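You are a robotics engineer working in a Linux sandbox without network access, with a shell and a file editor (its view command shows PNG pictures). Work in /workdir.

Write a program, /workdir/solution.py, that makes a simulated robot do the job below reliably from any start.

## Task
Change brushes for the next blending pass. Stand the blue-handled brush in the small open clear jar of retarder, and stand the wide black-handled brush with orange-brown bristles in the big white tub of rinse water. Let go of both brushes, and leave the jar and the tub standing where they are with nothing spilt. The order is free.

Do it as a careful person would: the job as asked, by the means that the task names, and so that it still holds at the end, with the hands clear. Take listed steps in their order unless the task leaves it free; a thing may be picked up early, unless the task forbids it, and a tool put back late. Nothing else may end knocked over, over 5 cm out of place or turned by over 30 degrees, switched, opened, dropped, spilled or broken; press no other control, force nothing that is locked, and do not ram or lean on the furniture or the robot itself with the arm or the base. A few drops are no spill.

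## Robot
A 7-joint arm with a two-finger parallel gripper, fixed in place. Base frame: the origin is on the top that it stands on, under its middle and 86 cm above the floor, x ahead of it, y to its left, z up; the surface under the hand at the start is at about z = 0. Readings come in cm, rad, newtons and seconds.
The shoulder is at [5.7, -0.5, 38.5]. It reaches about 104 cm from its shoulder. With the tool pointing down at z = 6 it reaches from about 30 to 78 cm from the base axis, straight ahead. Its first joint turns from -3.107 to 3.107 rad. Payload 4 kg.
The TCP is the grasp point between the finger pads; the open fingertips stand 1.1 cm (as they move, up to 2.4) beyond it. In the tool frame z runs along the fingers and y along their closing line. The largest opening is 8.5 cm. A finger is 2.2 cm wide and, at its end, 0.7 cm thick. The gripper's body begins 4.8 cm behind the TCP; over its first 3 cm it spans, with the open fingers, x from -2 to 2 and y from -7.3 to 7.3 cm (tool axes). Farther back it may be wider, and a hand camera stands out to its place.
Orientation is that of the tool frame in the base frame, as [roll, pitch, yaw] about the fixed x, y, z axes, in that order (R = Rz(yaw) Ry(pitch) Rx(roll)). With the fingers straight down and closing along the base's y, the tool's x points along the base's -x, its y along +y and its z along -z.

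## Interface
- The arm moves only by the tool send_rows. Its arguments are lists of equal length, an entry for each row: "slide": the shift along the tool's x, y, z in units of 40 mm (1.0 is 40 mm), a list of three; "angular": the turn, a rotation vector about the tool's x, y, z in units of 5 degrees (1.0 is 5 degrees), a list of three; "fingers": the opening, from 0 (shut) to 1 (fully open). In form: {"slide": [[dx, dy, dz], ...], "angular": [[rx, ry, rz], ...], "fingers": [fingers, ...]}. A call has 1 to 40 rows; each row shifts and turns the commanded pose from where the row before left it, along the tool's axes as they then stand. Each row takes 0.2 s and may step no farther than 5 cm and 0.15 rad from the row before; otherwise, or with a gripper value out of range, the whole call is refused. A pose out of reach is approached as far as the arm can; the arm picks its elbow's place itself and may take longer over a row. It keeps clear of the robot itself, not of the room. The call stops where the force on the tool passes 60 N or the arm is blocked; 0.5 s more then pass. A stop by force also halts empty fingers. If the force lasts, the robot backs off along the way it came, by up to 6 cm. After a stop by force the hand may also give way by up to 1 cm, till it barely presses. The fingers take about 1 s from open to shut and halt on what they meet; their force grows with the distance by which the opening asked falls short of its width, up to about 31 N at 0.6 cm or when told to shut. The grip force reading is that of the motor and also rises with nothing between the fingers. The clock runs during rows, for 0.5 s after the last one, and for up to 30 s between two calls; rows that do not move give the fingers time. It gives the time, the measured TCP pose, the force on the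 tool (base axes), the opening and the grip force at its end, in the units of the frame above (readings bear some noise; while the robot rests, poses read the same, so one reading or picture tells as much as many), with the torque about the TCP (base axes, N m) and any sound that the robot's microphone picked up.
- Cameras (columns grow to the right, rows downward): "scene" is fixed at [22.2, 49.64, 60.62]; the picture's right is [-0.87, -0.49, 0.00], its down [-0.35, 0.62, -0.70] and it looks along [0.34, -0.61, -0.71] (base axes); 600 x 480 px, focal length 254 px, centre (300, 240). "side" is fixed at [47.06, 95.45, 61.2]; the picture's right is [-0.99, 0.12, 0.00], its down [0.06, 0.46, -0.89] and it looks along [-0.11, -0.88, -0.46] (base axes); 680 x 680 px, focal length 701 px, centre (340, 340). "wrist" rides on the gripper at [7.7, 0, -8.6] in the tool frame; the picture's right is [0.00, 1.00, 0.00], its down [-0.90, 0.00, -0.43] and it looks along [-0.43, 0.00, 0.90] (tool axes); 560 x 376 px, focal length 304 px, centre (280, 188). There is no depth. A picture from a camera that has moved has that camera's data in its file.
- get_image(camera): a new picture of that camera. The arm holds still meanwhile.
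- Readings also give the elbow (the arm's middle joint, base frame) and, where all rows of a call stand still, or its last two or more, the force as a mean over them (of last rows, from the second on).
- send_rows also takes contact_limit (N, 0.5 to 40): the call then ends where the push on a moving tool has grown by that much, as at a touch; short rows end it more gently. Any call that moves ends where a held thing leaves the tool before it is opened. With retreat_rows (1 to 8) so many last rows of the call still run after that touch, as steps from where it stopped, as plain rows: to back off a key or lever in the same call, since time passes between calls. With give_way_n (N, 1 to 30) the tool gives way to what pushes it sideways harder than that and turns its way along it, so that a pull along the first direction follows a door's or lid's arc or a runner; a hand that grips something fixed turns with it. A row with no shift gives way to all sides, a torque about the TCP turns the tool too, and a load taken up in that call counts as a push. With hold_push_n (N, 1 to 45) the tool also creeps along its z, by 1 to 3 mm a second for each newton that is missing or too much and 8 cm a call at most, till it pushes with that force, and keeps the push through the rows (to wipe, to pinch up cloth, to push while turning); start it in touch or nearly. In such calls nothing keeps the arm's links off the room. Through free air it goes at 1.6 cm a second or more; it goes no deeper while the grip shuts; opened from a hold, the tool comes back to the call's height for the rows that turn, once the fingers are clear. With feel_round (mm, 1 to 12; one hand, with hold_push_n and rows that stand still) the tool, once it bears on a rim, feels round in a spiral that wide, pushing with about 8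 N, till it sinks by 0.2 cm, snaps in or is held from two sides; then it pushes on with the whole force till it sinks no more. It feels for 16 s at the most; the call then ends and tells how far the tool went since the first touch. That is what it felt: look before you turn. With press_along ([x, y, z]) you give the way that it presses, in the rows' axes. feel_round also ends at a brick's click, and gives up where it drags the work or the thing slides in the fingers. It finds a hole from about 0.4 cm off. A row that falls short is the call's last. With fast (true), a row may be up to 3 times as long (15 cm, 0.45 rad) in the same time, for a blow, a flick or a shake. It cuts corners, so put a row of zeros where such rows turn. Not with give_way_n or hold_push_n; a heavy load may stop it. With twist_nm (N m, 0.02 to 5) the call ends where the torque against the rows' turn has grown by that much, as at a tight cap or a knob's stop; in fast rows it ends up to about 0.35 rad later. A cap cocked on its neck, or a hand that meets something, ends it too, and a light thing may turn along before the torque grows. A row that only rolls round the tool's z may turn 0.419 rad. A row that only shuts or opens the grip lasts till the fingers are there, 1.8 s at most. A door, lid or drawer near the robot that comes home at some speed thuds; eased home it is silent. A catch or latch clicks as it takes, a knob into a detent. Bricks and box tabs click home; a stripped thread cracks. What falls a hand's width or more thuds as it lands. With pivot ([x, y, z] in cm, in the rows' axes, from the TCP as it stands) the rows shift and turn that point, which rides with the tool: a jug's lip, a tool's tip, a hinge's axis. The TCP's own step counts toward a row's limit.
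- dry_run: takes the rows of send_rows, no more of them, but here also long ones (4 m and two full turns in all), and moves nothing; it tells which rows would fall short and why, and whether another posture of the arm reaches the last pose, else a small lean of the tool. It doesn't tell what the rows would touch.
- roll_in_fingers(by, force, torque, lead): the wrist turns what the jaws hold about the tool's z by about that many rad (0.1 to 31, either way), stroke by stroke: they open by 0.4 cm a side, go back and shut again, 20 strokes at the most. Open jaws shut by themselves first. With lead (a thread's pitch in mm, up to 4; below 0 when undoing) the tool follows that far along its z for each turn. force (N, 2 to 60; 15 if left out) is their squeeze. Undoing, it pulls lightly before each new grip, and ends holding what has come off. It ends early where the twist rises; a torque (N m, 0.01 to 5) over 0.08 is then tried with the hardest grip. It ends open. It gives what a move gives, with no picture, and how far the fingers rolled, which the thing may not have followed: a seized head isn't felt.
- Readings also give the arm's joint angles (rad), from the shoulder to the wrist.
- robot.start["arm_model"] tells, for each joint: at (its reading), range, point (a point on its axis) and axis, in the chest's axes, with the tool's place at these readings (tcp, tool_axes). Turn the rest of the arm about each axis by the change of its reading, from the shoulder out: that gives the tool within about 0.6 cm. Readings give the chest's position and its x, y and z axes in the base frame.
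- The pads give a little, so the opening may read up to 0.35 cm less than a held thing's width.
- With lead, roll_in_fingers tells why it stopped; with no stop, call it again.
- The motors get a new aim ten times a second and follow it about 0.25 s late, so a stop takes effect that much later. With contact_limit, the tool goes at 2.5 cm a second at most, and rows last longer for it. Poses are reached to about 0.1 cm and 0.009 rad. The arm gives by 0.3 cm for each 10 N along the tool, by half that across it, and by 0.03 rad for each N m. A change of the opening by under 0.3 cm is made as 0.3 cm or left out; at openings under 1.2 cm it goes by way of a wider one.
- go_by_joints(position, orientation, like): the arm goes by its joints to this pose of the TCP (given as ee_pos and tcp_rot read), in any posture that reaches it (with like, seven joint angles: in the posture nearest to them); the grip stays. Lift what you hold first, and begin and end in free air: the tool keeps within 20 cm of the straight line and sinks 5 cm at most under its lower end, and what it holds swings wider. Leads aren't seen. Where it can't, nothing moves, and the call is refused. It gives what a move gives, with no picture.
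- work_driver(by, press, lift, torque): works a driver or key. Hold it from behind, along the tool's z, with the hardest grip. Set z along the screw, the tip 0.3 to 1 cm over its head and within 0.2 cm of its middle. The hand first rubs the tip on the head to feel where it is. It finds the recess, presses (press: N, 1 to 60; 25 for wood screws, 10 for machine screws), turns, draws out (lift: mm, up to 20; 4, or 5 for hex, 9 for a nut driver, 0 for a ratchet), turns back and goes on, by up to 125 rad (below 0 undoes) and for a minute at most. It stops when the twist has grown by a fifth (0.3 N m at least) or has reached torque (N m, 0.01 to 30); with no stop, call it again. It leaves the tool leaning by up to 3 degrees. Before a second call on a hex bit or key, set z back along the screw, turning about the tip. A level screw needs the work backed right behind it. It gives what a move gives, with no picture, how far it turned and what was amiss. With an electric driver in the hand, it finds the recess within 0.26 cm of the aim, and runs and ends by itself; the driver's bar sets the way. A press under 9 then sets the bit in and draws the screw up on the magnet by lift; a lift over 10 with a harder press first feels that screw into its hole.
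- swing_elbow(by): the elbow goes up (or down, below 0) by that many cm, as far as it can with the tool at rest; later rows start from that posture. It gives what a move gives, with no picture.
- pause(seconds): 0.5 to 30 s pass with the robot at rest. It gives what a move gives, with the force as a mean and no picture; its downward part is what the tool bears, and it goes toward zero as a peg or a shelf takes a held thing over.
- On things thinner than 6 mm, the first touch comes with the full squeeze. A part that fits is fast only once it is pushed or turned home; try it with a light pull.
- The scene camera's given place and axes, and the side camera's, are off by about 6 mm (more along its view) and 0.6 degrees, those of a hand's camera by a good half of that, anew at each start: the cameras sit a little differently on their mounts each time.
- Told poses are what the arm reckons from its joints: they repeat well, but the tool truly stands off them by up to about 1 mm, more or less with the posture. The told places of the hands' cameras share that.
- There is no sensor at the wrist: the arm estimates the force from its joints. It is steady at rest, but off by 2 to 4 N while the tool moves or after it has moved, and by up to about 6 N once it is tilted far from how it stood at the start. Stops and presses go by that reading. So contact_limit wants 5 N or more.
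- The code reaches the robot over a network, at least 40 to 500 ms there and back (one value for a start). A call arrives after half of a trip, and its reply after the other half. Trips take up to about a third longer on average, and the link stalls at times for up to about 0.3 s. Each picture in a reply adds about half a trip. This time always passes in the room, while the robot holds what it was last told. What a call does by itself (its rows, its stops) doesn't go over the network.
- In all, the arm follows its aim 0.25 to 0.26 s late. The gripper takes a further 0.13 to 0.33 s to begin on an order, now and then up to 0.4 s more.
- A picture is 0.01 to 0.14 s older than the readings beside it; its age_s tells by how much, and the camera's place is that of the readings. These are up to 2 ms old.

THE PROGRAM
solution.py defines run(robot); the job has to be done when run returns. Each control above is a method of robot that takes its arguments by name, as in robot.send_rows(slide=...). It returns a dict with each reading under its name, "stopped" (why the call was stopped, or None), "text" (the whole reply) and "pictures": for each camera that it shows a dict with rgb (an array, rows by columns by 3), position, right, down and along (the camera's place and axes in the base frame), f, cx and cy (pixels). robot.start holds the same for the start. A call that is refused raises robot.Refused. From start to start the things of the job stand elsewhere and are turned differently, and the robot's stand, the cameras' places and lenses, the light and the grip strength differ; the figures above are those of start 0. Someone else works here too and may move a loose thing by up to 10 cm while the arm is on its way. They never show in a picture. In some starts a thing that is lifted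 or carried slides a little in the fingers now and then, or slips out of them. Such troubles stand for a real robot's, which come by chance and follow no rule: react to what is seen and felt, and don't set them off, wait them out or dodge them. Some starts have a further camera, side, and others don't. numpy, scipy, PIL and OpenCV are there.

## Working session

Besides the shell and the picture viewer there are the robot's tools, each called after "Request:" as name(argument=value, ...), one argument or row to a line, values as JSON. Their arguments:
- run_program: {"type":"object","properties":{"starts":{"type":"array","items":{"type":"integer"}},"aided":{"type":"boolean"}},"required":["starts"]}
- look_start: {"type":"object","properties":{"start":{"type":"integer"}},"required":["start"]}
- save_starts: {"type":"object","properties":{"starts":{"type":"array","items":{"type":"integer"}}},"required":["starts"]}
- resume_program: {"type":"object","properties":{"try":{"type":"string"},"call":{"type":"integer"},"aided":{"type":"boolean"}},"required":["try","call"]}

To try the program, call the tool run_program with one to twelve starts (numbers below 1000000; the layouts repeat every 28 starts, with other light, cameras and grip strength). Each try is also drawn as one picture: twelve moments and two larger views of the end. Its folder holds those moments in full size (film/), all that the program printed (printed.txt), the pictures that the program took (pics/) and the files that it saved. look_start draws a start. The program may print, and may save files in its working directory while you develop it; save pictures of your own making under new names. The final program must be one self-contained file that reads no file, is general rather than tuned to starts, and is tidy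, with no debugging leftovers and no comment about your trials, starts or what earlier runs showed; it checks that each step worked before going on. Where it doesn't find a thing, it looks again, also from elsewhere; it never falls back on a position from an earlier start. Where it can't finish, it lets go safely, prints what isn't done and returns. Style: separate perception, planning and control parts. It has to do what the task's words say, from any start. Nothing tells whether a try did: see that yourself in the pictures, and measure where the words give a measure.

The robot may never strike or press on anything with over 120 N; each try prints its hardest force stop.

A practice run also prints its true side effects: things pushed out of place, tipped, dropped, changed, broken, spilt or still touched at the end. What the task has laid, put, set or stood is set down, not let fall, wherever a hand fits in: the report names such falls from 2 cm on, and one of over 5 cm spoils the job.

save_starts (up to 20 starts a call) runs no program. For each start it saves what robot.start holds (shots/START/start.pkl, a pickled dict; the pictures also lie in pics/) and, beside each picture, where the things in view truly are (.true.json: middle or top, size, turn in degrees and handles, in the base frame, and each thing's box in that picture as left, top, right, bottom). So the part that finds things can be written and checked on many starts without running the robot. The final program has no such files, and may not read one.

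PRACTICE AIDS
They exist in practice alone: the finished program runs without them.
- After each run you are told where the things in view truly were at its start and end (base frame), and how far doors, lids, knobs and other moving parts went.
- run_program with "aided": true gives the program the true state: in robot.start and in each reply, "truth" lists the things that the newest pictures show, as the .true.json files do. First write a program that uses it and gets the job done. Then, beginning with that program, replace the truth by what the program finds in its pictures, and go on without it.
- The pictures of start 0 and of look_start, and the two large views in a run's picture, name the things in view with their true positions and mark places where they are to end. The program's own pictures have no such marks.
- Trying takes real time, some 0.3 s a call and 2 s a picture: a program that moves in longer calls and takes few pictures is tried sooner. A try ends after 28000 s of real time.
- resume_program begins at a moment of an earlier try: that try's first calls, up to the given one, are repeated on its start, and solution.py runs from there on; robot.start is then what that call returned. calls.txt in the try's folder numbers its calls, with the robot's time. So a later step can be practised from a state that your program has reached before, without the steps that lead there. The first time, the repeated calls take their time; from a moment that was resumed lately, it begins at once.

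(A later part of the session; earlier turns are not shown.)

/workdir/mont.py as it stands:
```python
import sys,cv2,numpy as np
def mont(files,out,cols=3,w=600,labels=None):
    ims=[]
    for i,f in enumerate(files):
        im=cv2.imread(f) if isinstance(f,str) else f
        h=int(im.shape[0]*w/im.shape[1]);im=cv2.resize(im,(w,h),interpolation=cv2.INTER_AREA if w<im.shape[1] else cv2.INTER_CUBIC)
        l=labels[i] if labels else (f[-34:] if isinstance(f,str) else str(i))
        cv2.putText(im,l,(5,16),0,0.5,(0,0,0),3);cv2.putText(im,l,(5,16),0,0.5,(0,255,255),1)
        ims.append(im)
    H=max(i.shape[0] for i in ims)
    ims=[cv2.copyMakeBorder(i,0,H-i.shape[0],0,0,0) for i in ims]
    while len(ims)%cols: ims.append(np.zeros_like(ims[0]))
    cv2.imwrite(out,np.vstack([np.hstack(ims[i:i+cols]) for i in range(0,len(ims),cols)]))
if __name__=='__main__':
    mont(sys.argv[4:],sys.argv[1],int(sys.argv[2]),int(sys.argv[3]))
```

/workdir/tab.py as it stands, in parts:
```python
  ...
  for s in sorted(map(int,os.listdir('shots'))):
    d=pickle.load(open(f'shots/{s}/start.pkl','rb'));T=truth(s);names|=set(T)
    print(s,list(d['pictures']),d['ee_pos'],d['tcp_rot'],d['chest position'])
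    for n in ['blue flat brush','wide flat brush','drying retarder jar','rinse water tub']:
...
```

View /workdir/v/a.png

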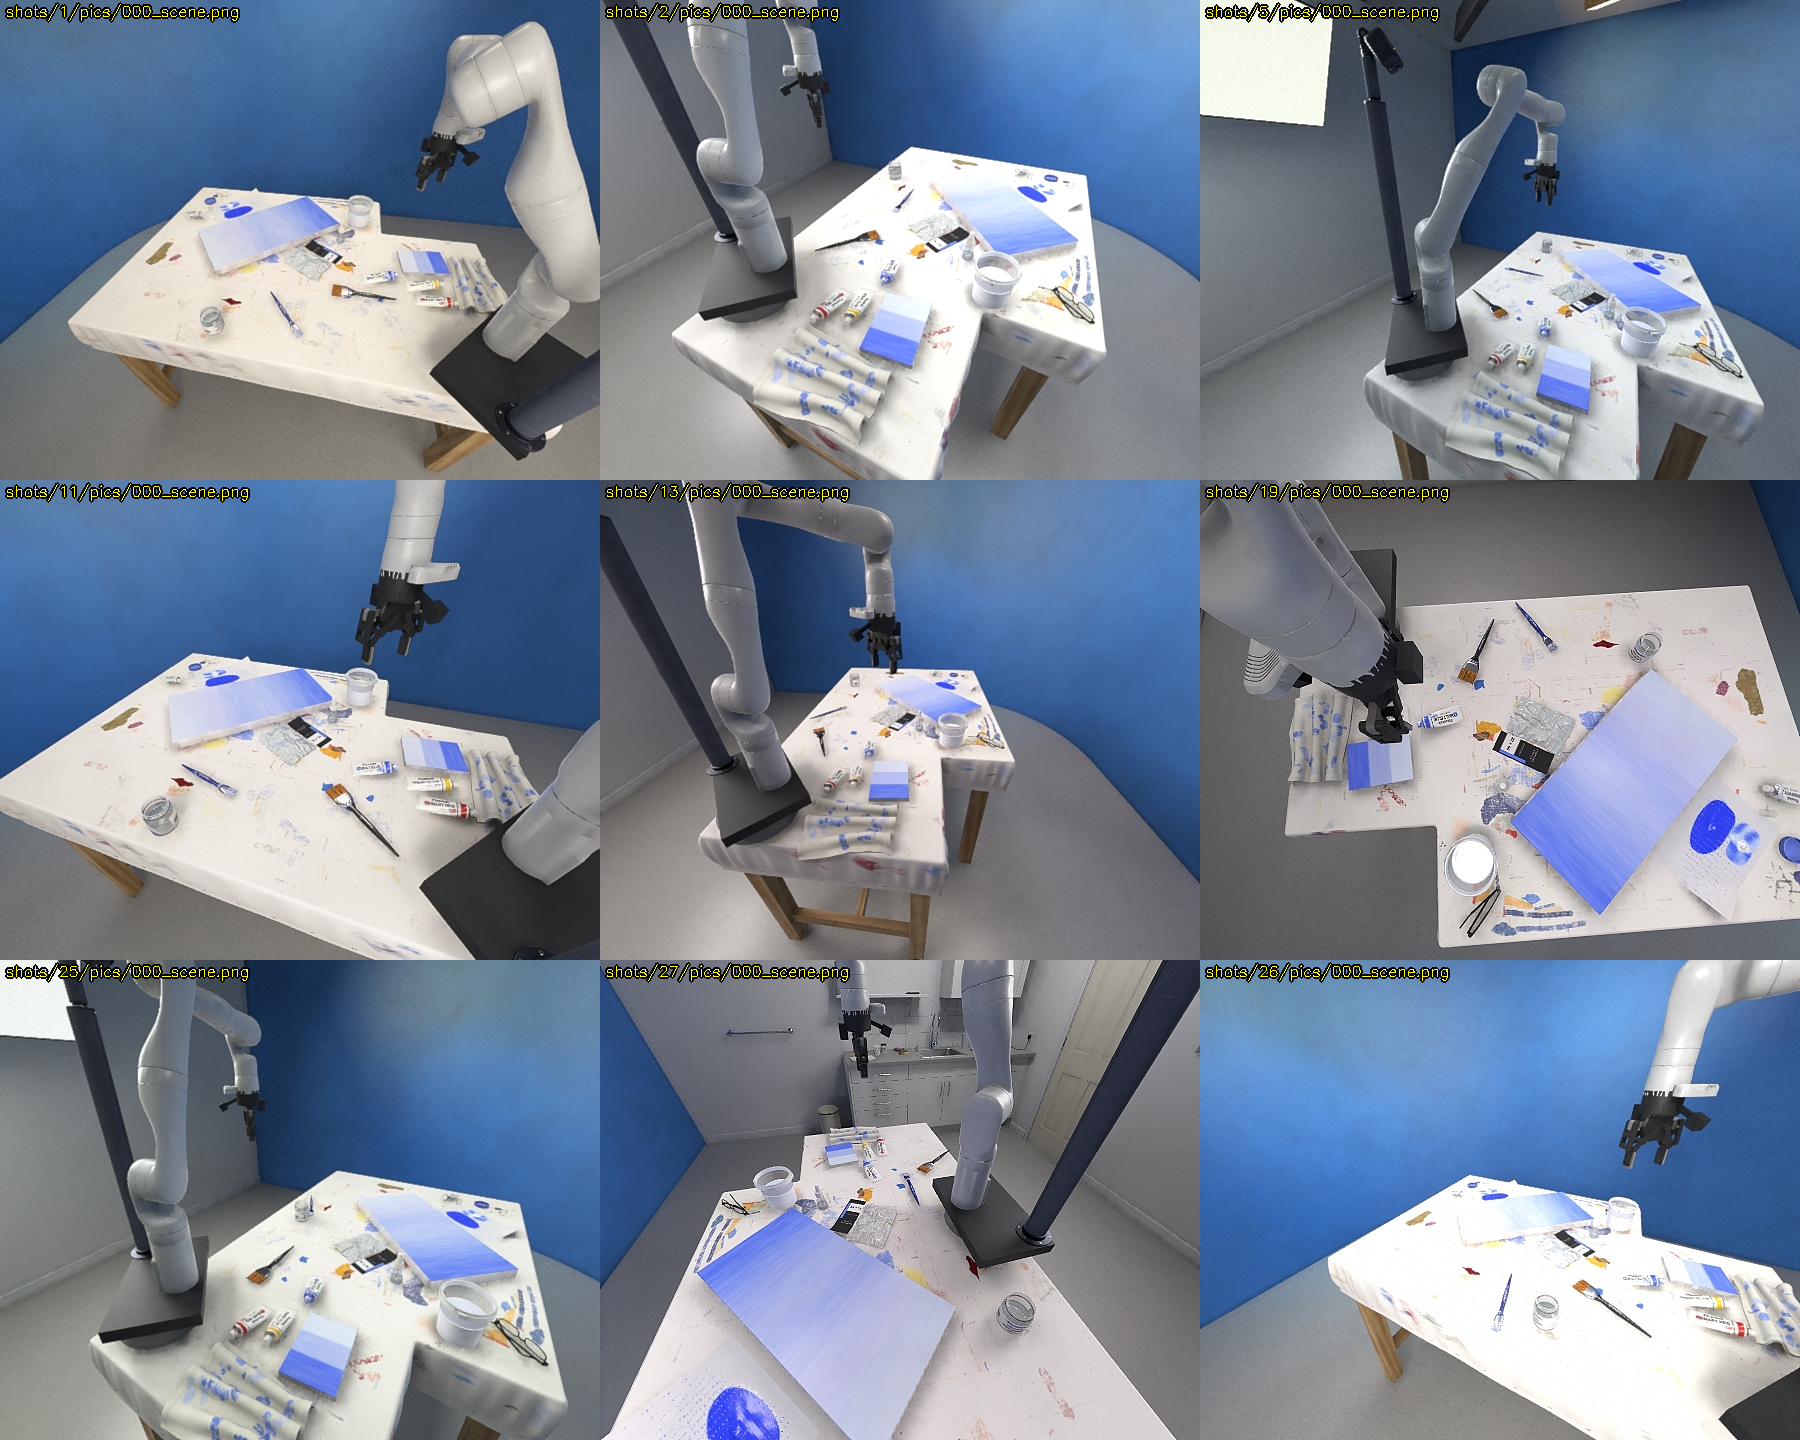

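View /workdir/v/b.png

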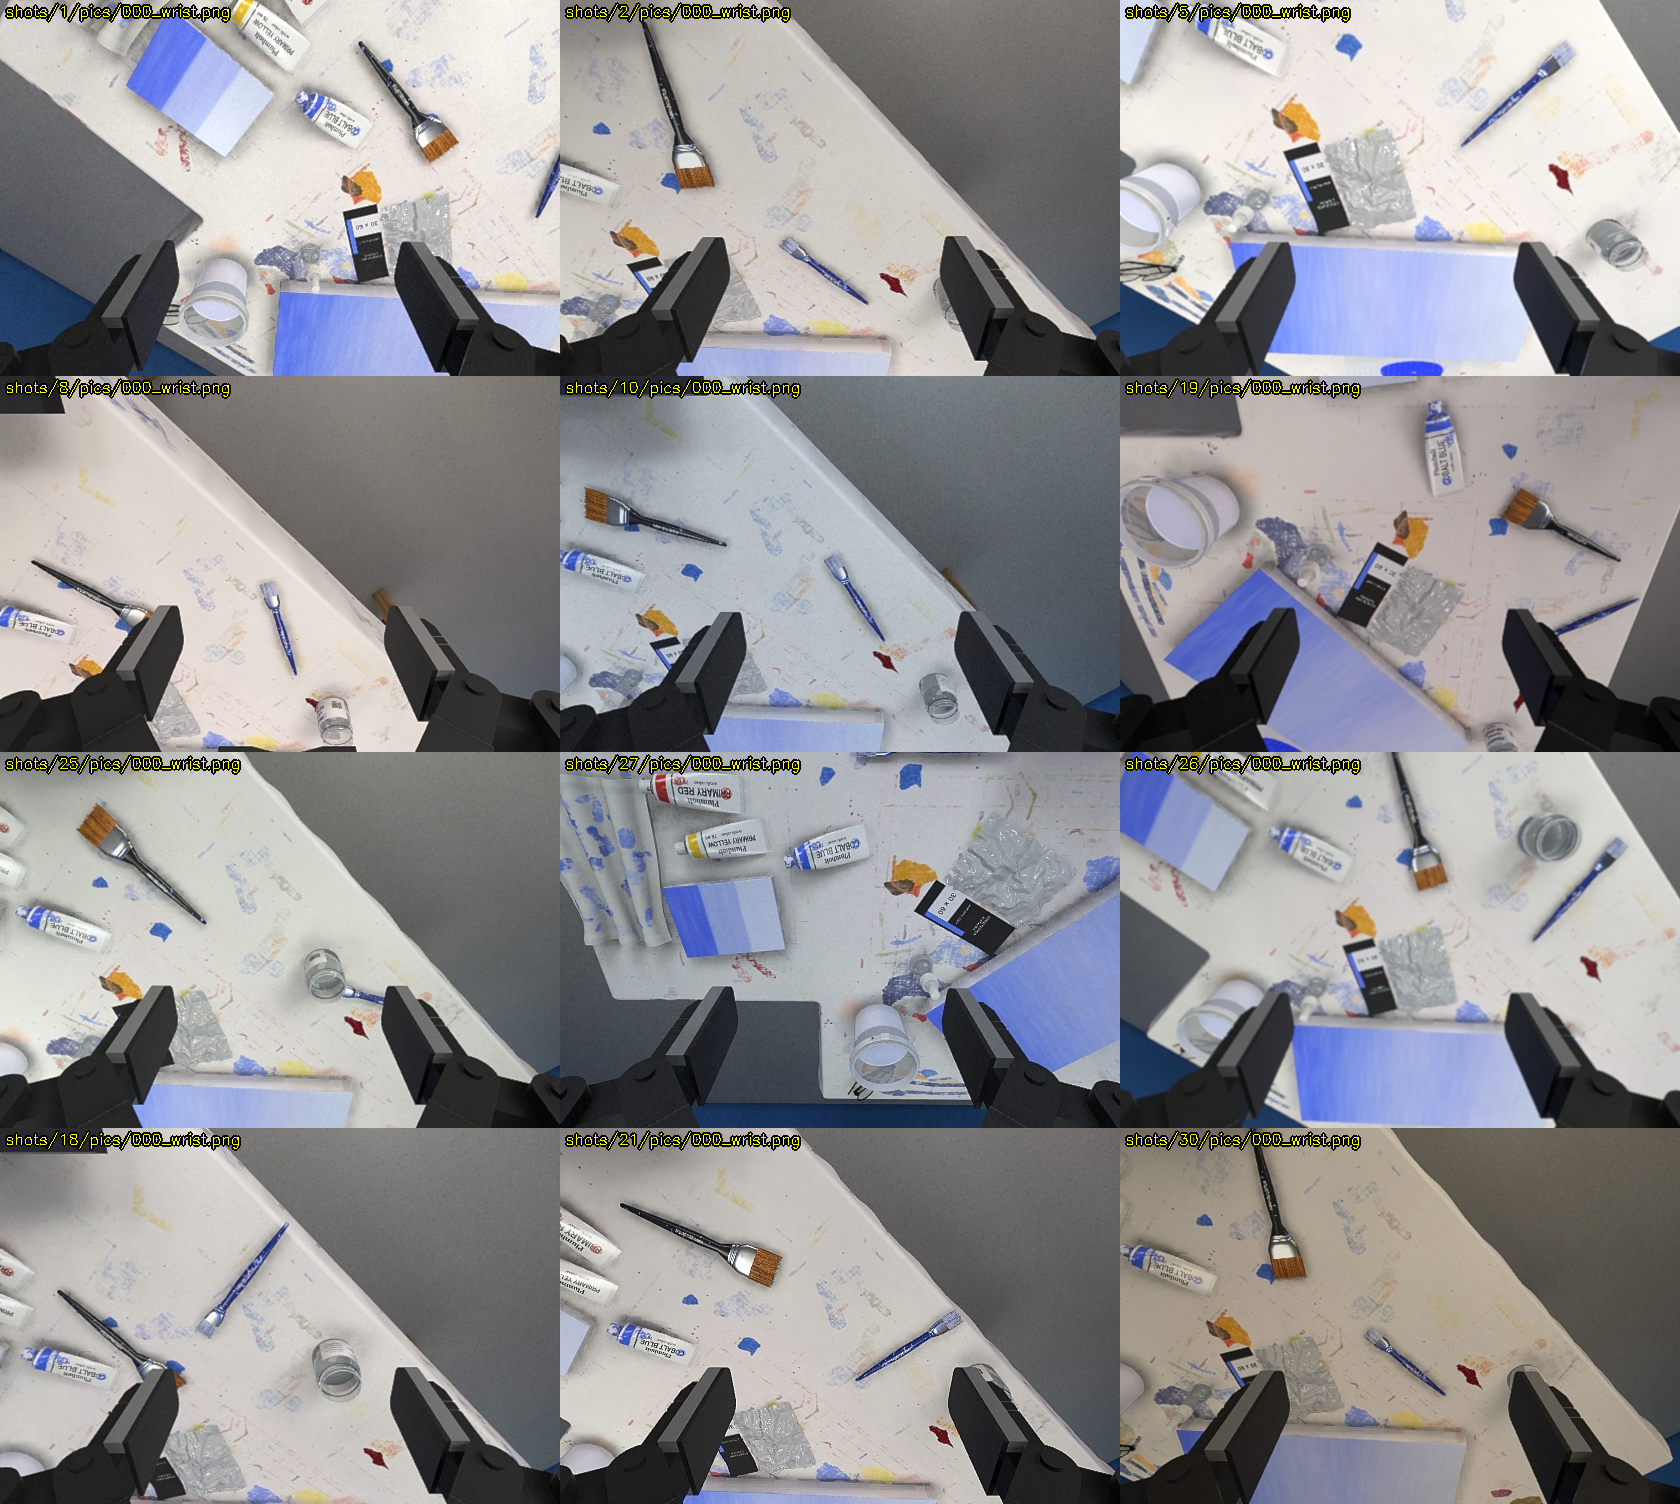

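View /workdir/v/c.png

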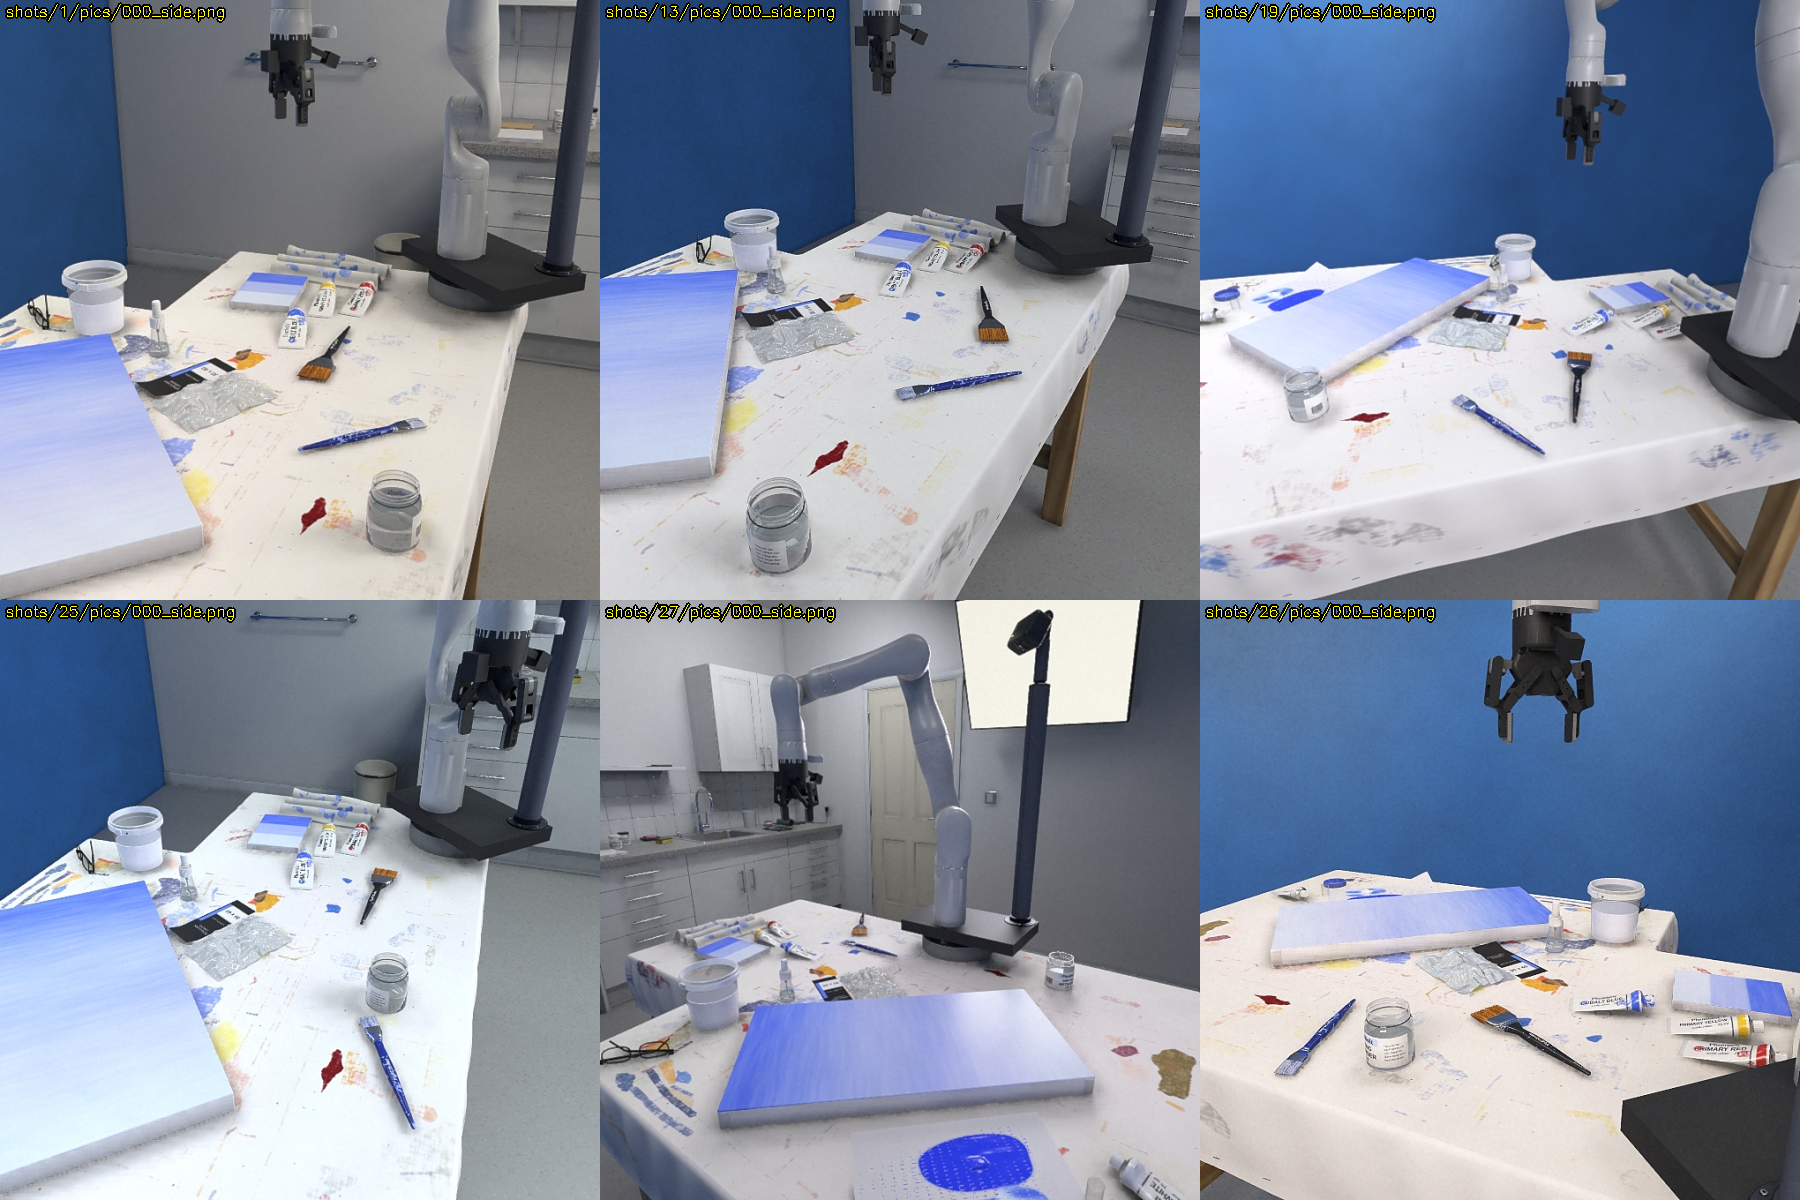

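```bash
cd /workdir && cat > geo.py <<'E'
import pickle,numpy as np,cv2
def proj(p,P):
    d=np.asarray(P,float)-p['position'];z=d@p['along']
    return np.stack([p['cx']+p['f']*(d@p['right'])/z,p['cy']+p['f']*(d@p['down'])/z],-1)
def plane(p,o,a,b,ra,rb,sc,step=5):
    A,B=np.meshgrid(np.arange(ra[0],ra[1],1/sc),np.arange(rb[0],rb[1],1/sc))
    P=np.asarray(o)+A[...,None]*np.asarray(a)+B[...,None]*np.asarray(b)
    uv=(proj(p,P)-0.5).astype(np.float32)
    im=cv2.remap(p['rgb'][...,::-1],uv[...,0],uv[...,1],cv2.INTER_CUBIC).copy()
    if step:
      for x in np.arange(np.ceil(ra[0]/step)*step,ra[1],step):
        u=int((x-ra[0])*sc);cv2.line(im,(u,0),(u,im.shape[0]),(0,200,0),1);cv2.putText(im,'%g'%x,(u+2,im.shape[0]-4),0,0.4,(0,0,255))
      for x in np.arange(np.ceil(rb[0]/step)*step,rb[1],step):
        u=int((x-rb[0])*sc);cv2.line(im,(0,u),(im.shape[1],u),(0,200,0),1);cv2.putText(im,'%g'%x,(2,u-2),0,0.4,(0,0,255))
    return im
def load(s): return pickle.load(open(f'shots/{s}/start.pkl','rb'))
E
python3 - <<'E'
from geo import *
from mont import mont
L=[]
for s in range(40):
    d=load(s)
    for c in ['scene','side']:
        p=d['pictures'][c];t=np.array(d['ee_pos'])+[0,0,10]
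        v=t-p['position'];r=np.linalg.norm(v);v/=r
        uv=proj(p,t+[0,0,10])
        if 0<uv[1] and 30<uv[0]<2*p['cx']-30: L.append((s,c,v,p['f']/r))
a=sorted(L,key=lambda l:-abs(l[2][1])**6*l[3])[:3];b=sorted(L,key=lambda l:-abs(l[2][0])**6*l[3])[:3]
ims=[]
for s,c,v,r in a:
    d=load(s);print(s,c,v,r)
    ims.append(plane(d['pictures'][c],d['ee_pos'],[-1,0,0],[0,0,-1],(-14,14),(-30,5),20,2))
for s,c,v,r in b:
    d=load(s);print(s,c,v,r)
    ims.append(plane(d['pictures'][c],d['ee_pos'],[0,1,0],[0,0,-1],(-14,14),(-30,5),20,2))
mont([cv2.convertScaleAbs((im/255.)**0.6*255) for im in ims],'v/a.png',3,560)
for s in range(0,40,3):
    p=load(s)['pictures']['wrist'];print(s,p['f'],np.round(p['position']-load(s)['ee_pos'],2),p['along'],p['rgb'].shape)
E
```

```text
0 side [ 0.07402869 -0.98273848 -0.16954301] 7.136080482340053
18 side [-0.03753688  0.99844515 -0.04120994] 5.454045842699329
15 side [ 0.26971986 -0.96075532 -0.06481065] 6.023032741610523
9 side [-0.99133824 -0.09629606 -0.08930599] 5.944690903918064
20 side [-0.91197772  0.40880686  0.03425756] 7.504481467511237
34 side [-0.85393124  0.51087011 -0.09906144] 8.628630062287106
0 303.7 [-7.6  -0.03  8.57] [ 0.4309  0.0016 -0.9023] (376, 560, 3)
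3 303.7 [-7.64  0.    8.6 ] [ 4.287e-01 -1.000e-04 -9.035e-01] (376, 560, 3)
6 303.7 [-7.64 -0.03  8.55] [ 4.302e-01 -6.000e-04 -9.028e-01] (376, 560, 3)
9 303.7 [-7.72 -0.04  8.55] [ 4.307e-01  9.000e-04 -9.025e-01] (376, 560, 3)
12 303.7 [-7.7  -0.05  8.59] [ 4.302e-01 -3.000e-04 -9.027e-01] (376, 560, 3)
15 303.7 [-7.61  0.04  8.54] [ 4.298e-01 -3.000e-04 -9.030e-01] (376, 560, 3)
18 303.7 [-7.72  0.05  8.57] [ 0.4321  0.0017 -0.9018] (376, 560, 3)
21 303.7 [-7.72 -0.02  8.56] [ 4.317e-01  5.000e-04 -9.020e-01] (376, 560, 3)
24 303.7 [-7.63  0.06  8.55] [ 4.306e-01  7.000e-04 -9.025e-01] (376, 560, 3)
27 303.7 [-7.65  0.08  8.56] [ 4.302e-01  3.000e-04 -9.028e-01] (376, 560, 3)
30 303.7 [-7.68  0.08  8.57] [ 0.43    0.0015 -0.9028] (376, 560, 3)
33 303.7 [-7.65  0.07  8.57] [ 4.295e-01 -2.000e-04 -9.030e-01] (376, 560, 3)
36 303.7 [-7.63 -0.03  8.57] [ 4.303e-01  8.000e-04 -9.027e-01] (376, 560, 3)
39 303.7 [-7.66 -0.07  8.55] [ 0.4284  0.0011 -0.9036] (376, 560, 3)
```

View /workdir/v/a.png

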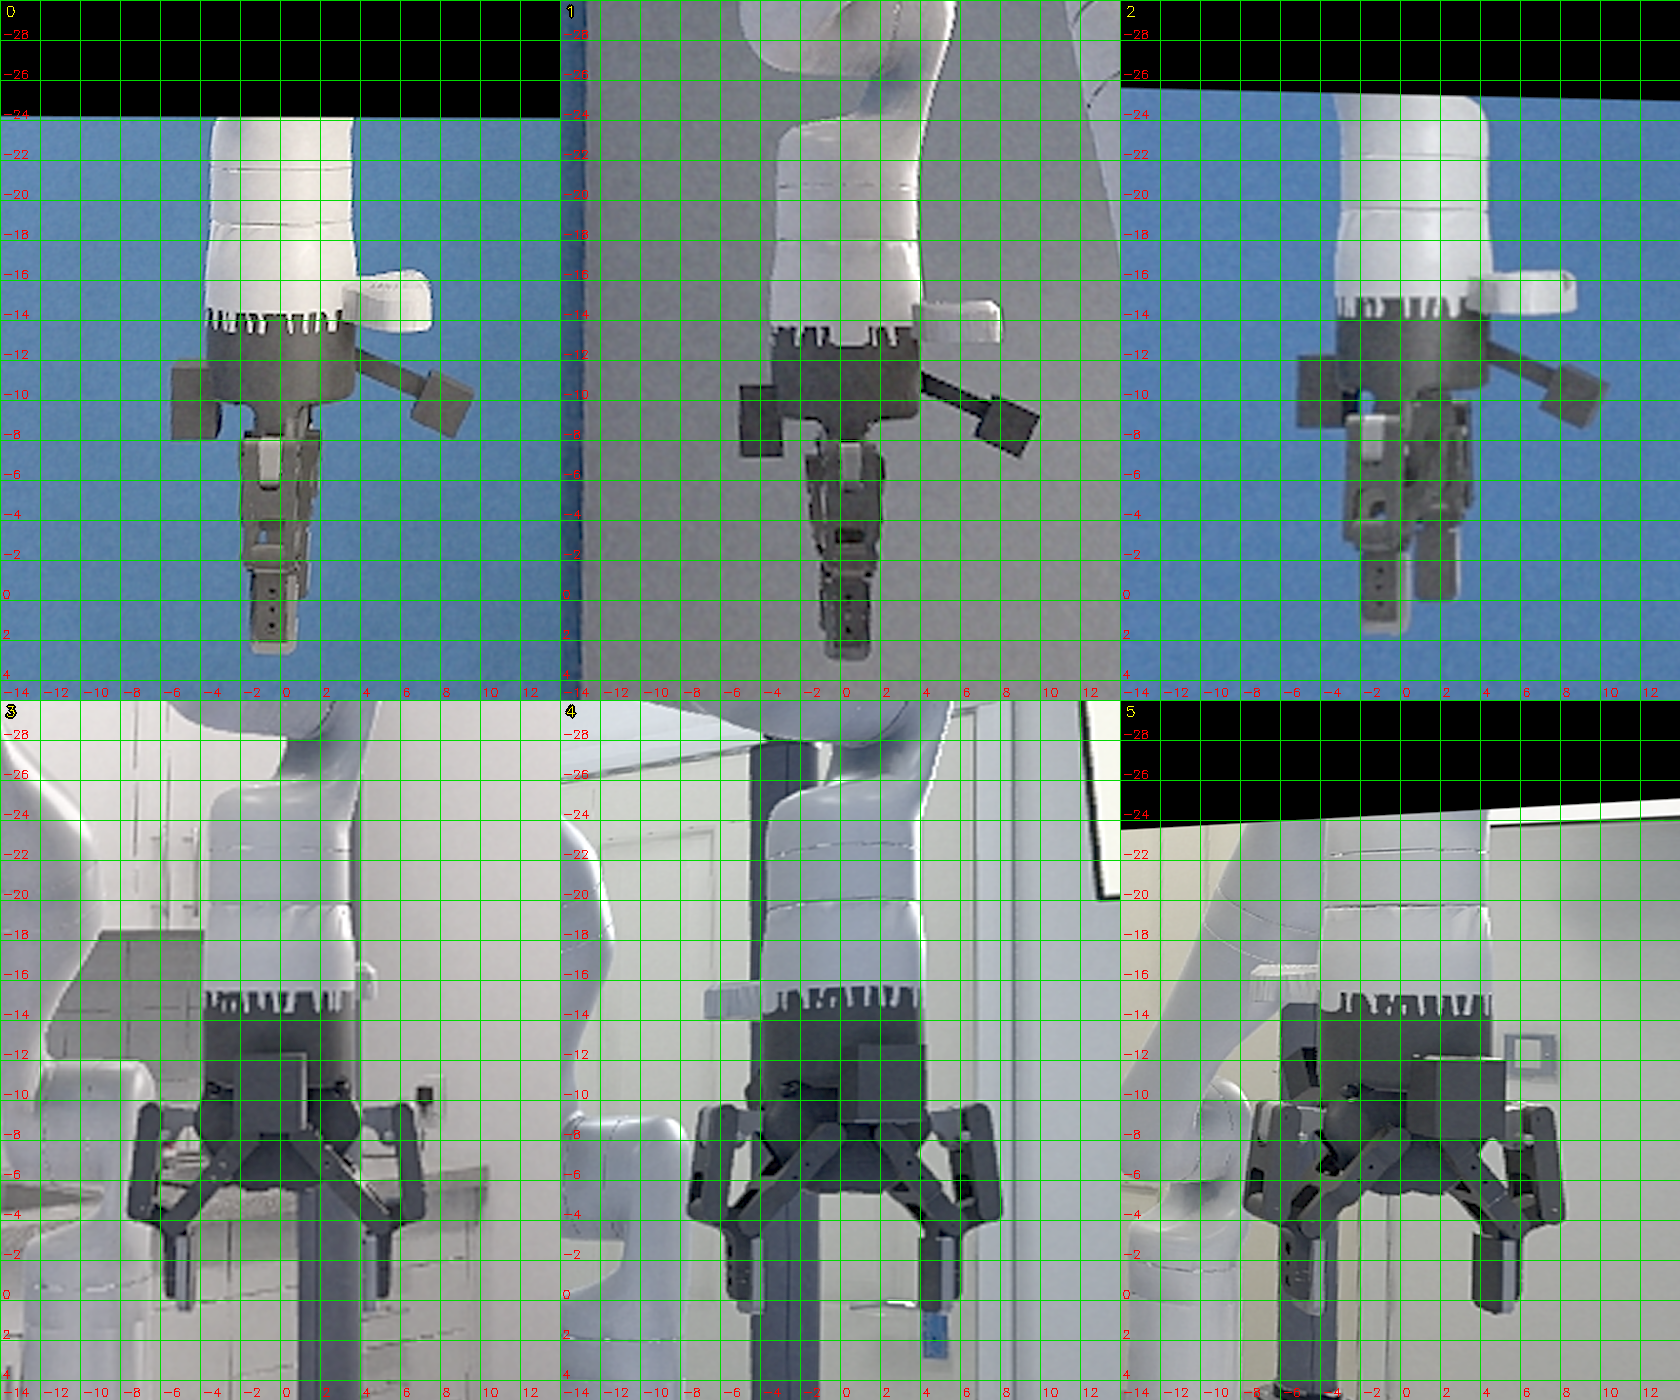

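```bash
cd /workdir && python3 - <<'E'
from geo import *
from mont import mont
ims=[]
for s,c in [(27,'scene'),(2,'scene'),(1,'scene')]:
    ims.append(plane(load(s)['pictures'][c],[0,0,10],[1,0,0],[0,-1,0],(-25,25),(-25,25),10,5))
for s,c in [(1,'side'),(25,'side'),(27,'side')]:
    p=load(s)['pictures'][c];print(p['position'])
    ims.append(plane(p,[0,0,0],[1,0,0],[0,0,-1],(-25,25),(-45,5),10,5))
mont([cv2.convertScaleAbs((im/255.)**0.7*255) for im in ims],'v/a.png',3,500)
for s in range(0,40,4):
    m=load(s)['arm_model'];print(np.round(m['at'],2),m['point'][0],m['range'][1],m['range'][3])
E
```

```text
[109.95 133.31  66.25]
[94.25 99.08 65.05]
[111.43  55.75  53.  ]
[-0.56  0.64 -0.94  1.43  0.52  1.33  2.73] [6.0, 0.0, -12.83] [-2.19911, 2.19911] [0.03491, 2.53073]
[ 0.21  0.28  0.87  1.54 -0.22  1.42 -2.46] [6.0, 0.0, -12.83] [-2.19911, 2.19911] [0.03491, 2.53073]
[ 1.2   0.46 -0.11  1.41  0.05  1.28  1.83] [6.0, 0.0, -12.83] [-2.19911, 2.19911] [0.03491, 2.53073]
[-0.67  0.44 -1.4   1.6   0.44  1.47  2.38] [6.0, 0.0, -12.83] [-2.19911, 2.19911] [0.03491, 2.53073]
[ 0.42  0.47 -0.3   1.28  0.14  1.41  2.43] [6.0, 0.0, -12.83] [-2.19911, 2.19911] [0.03491, 2.53073]
[-0.73  0.5  -1.01  1.71  0.45  1.18  2.74] [6.0, 0.0, -12.83] [-2.19911, 2.19911] [0.03491, 2.53073]
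[-0.17  0.36 -0.75  1.66  0.26  1.22  2.51] [6.0, 0.0, -12.83] [-2.19911, 2.19911] [0.03491, 2.53073]
[ 0.94  0.32 -0.07  1.61  0.02  1.21  2.12] [6.0, 0.0, -12.83] [-2.19911, 2.19911] [0.03491, 2.53073]
[-0.04  0.53 -0.73  1.25  0.34  1.49  2.49] [6.0, 0.0, -12.83] [-2.19911, 2.19911] [0.03491, 2.53073]
[ 0.98  0.36 -0.09  1.44  0.03  1.34  2.07] [6.0, 0.0, -12.83] [-2.19911, 2.19911] [0.03491, 2.53073]
```

View /workdir/v/a.png

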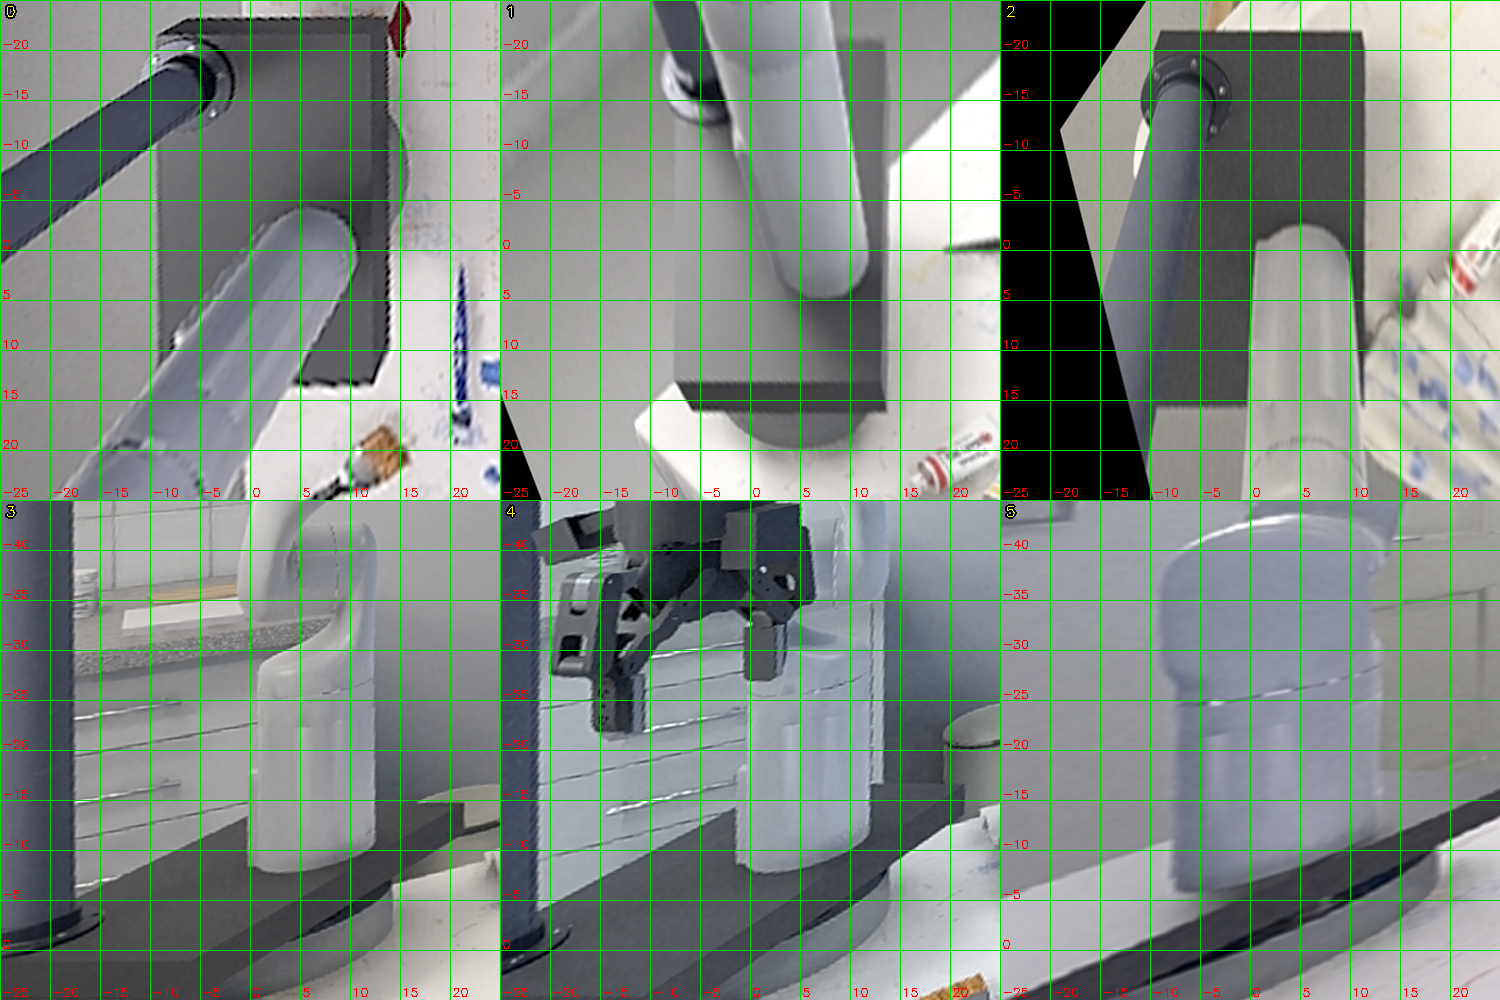

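```bash
cd /workdir && python3 - <<'E'
from geo import *
from scipy.spatial.transform import Rotation as Rot
np.set_printoptions(precision=3,suppress=True)
for s in (0,4):
    d=load(s);m=d['arm_model']
    R=np.eye(3);t=np.zeros(3)
    for p,a,q in zip(m['point'],m['axis'],m['at']):
        p=np.array(p);a=np.array(a)/np.linalg.norm(a)
        print(R@p+t,R@a)
        r=Rot.from_rotvec(-a*q).as_matrix()
        t=R@(p-r@p)+t;R=R@r
    print(R@m['tcp']+t);print(R@np.array(m['tool_axes']).T)
print(m['tool_axes'],d['tcp_rot'])
E
```

```text
[  6.     0.   -12.83] [0. 0. 1.]
[ 5.999 -0.544  0.   ] [-0.  1.  0.]
[ 5.998 -1.18  21.041] [ 0. -0. -1.]
[ 5.999 -0.538 42.085] [-0.  1. -0.]
[ 6.001  0.097 62.921] [ 0. -0. -1.]
[ 6.001  0.118 73.521] [-0.  1. -0.]
[ 6.002  0.139 90.261] [ 0.  0. -1.]
[  6.002   0.14  104.471]
[[-1. -0. -0.]
 [ 0. -1. -0.]
 [-0. -0.  1.]]
[  6.     0.   -12.83] [0. 0. 1.]
[ 5.997 -0.541  0.   ] [0. 1. 0.]
[ 5.996 -1.174 21.04 ] [ 0. -0. -1.]
[ 5.991 -0.538 42.084] [ 0.  1. -0.]
[ 5.996  0.106 62.936] [ 0. -0. -1.]
[ 5.986  0.12  73.529] [-0.  1. -0.]
[ 5.988  0.141 90.279] [ 0.  0. -1.]
[  5.983   0.147 104.479]
[[-1. -0. -0.]
 [ 0. -1. -0.]
 [-0. -0.  1.]]
[[-1.0, -0.0041, -0.003], [-0.0041, 1.0, 0.0018], [0.003, 0.0018, -1.0]] [3.14, 0.003, -3.138]
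```

```bash
cd /workdir && cat > solution.py <<'E'
import pickle, time
import numpy as np
from scipy.spatial.transform import Rotation as Rot
S=np.array([6,0,38.48]);A,B,C=42.08,31.43,30.95
LIM=np.array([3.054,2.199,3.054,2.53,3.054,2.042,3.054])
def rz(a): return Rot.from_euler('z',a).as_matrix()
def ry(a): return Rot.from_euler('y',a).as_matrix()
def wrap(a): return (a+np.pi)%(2*np.pi)-np.pi
def ik(p,R):
    W=p-C*R[:,2];d=np.linalg.norm(W-S);u=(W-S)/d
    if d>A+B-.1: return []
    q4=np.pi-np.arccos((A*A+B*B-d*d)/(2*A*B));al=np.arccos((A*A+d*d-B*B)/(2*A*d))
    n=np.array([0,0,1.])-u[2]*u;n/=np.linalg.norm(n);m=np.cross(u,n);out=[]
    for ps in np.radians(np.arange(-60,61,10)):
        e=np.cos(al)*u+np.sin(al)*(np.cos(ps)*n+np.sin(ps)*m);f=(W-S-A*e)/B
        for sg in (1,-1):
            q1=np.arctan2(sg*e[1],sg*e[0]);q2=sg*np.arccos(e[2]);R2=rz(q1)@ry(q2);g=R2.T@f
            q3=-np.arctan2(g[1],g[0]);M=(R2@rz(-q3)@ry(q4)).T@R@rz(np.pi)
            for s6 in (1,-1):
                q=np.array([q1,q2,q3,q4,-np.arctan2(s6*M[1,2],s6*M[0,2]),s6*np.arccos(M[2,2]),-np.arctan2(s6*M[2,1],-s6*M[2,0])])
                if (abs(q)<LIM-.1).all(): out.append((q,ps))
    return out
CAM=np.array([7.7,0,-8.6]);CA=np.arctan2(.43,.9)
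def campose(pos,along,down):
    along=np.array(along,float);along/=np.linalg.norm(along);down=np.array(down,float);down-=along*(down@along);down/=np.linalg.norm(down)
    z=np.cos(CA)*along-np.sin(CA)*down;x=-np.sin(CA)*along-np.cos(CA)*down
    R=np.stack([x,np.cross(z,x),z],1);return np.array(pos)-R@CAM,R
def run(robot):
    last=[robot.start];log=[]
    def note(r,t):
        last[0]=r;print(t,r['time_s'],r['stopped'],r['ee_pos'],r['opening'],r['joint angles'],list(r.get('pictures',{})))
    def pic(t,c='wrist'):
        r=robot.get_image(camera=c);log.append((t,r['pictures'][c],last[0]['ee_pos'],last[0]['tcp_rot'],last[0]['opening']));return r
    def go(p,R,t):
        q0=np.array(last[0]['joint angles']);s=ik(p,R)
        if not s: print(t,'no ik');return False
        q,ps=min(s,key=lambda x:np.linalg.norm(x[0]-q0)+2*abs(x[1]))
        print('want',np.round(p,2),np.round(q,3))
        try: r=robot.go_by_joints(position=list(p),orientation=list(Rot.from_matrix(R).as_euler('xyz')),like=list(q))
        except robot.Refused as e: print('refused',e);return False
        note(r,t);return True
    for f in (.6,.35,.14,0,1):
        r=robot.send_rows(slide=[[0,0,0]]*2,angular=[[0,0,0]]*2,fingers=[f]*2);note(r,'f');pic('open%g'%f)
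    print(r['text']);print(pic('x','scene'). keys())
    print({k:v for k,v in robot.dry_run(slide=[[-5,0,0]]*3,angular=[[0,0,0]]*3,fingers=[1]*3).items()})
    print({k:v for k,v in robot.dry_run(slide=[[0,0,1]]*3,angular=[[0,0,0]]*3,fingers=[1]*3).items()})
    for az in np.radians([-60,-30,0,30,60]):
        u=np.array([np.cos(az),np.sin(az),0]);t=np.cross([0,0,1],u)
        if go(*campose(S*[1,1,0]+52*u+[0,0,55],[0,0,-1],-t),'survey'): pic('survey')
    print(last[0]['text'])
    T={t['name']:t for t in robot.start['truth']} if isinstance(robot.start['truth'],list) else robot.start['truth']
    for n,h in (('blue flat brush',24),('drying retarder jar',26),('wide flat brush',24),('rinse water tub',32)):
        c=np.array(T[n]['centre']);u=(c-S)*[1,1,0];u/=np.linalg.norm(u)
        d=-u
        if 'brush' in n:
            y=np.radians(T[n]['yaw']);d=np.array([-np.sin(y),np.cos(y),0]);d*=-np.sign(d@u)
        if go(*campose(c*[1,1,0]+[0,0,h]+2*d,[0,0,-1],d),n): pic(n)
        if 'brush' not in n:
            if go(*campose(c*[1,1,0]+[0,0,h-3]-16*u,u*.7-[0,0,.7],-u),n): pic(n+' oblique')
    pickle.dump(log,open('log.pkl','wb'))
E
```

```text
(no output)
```

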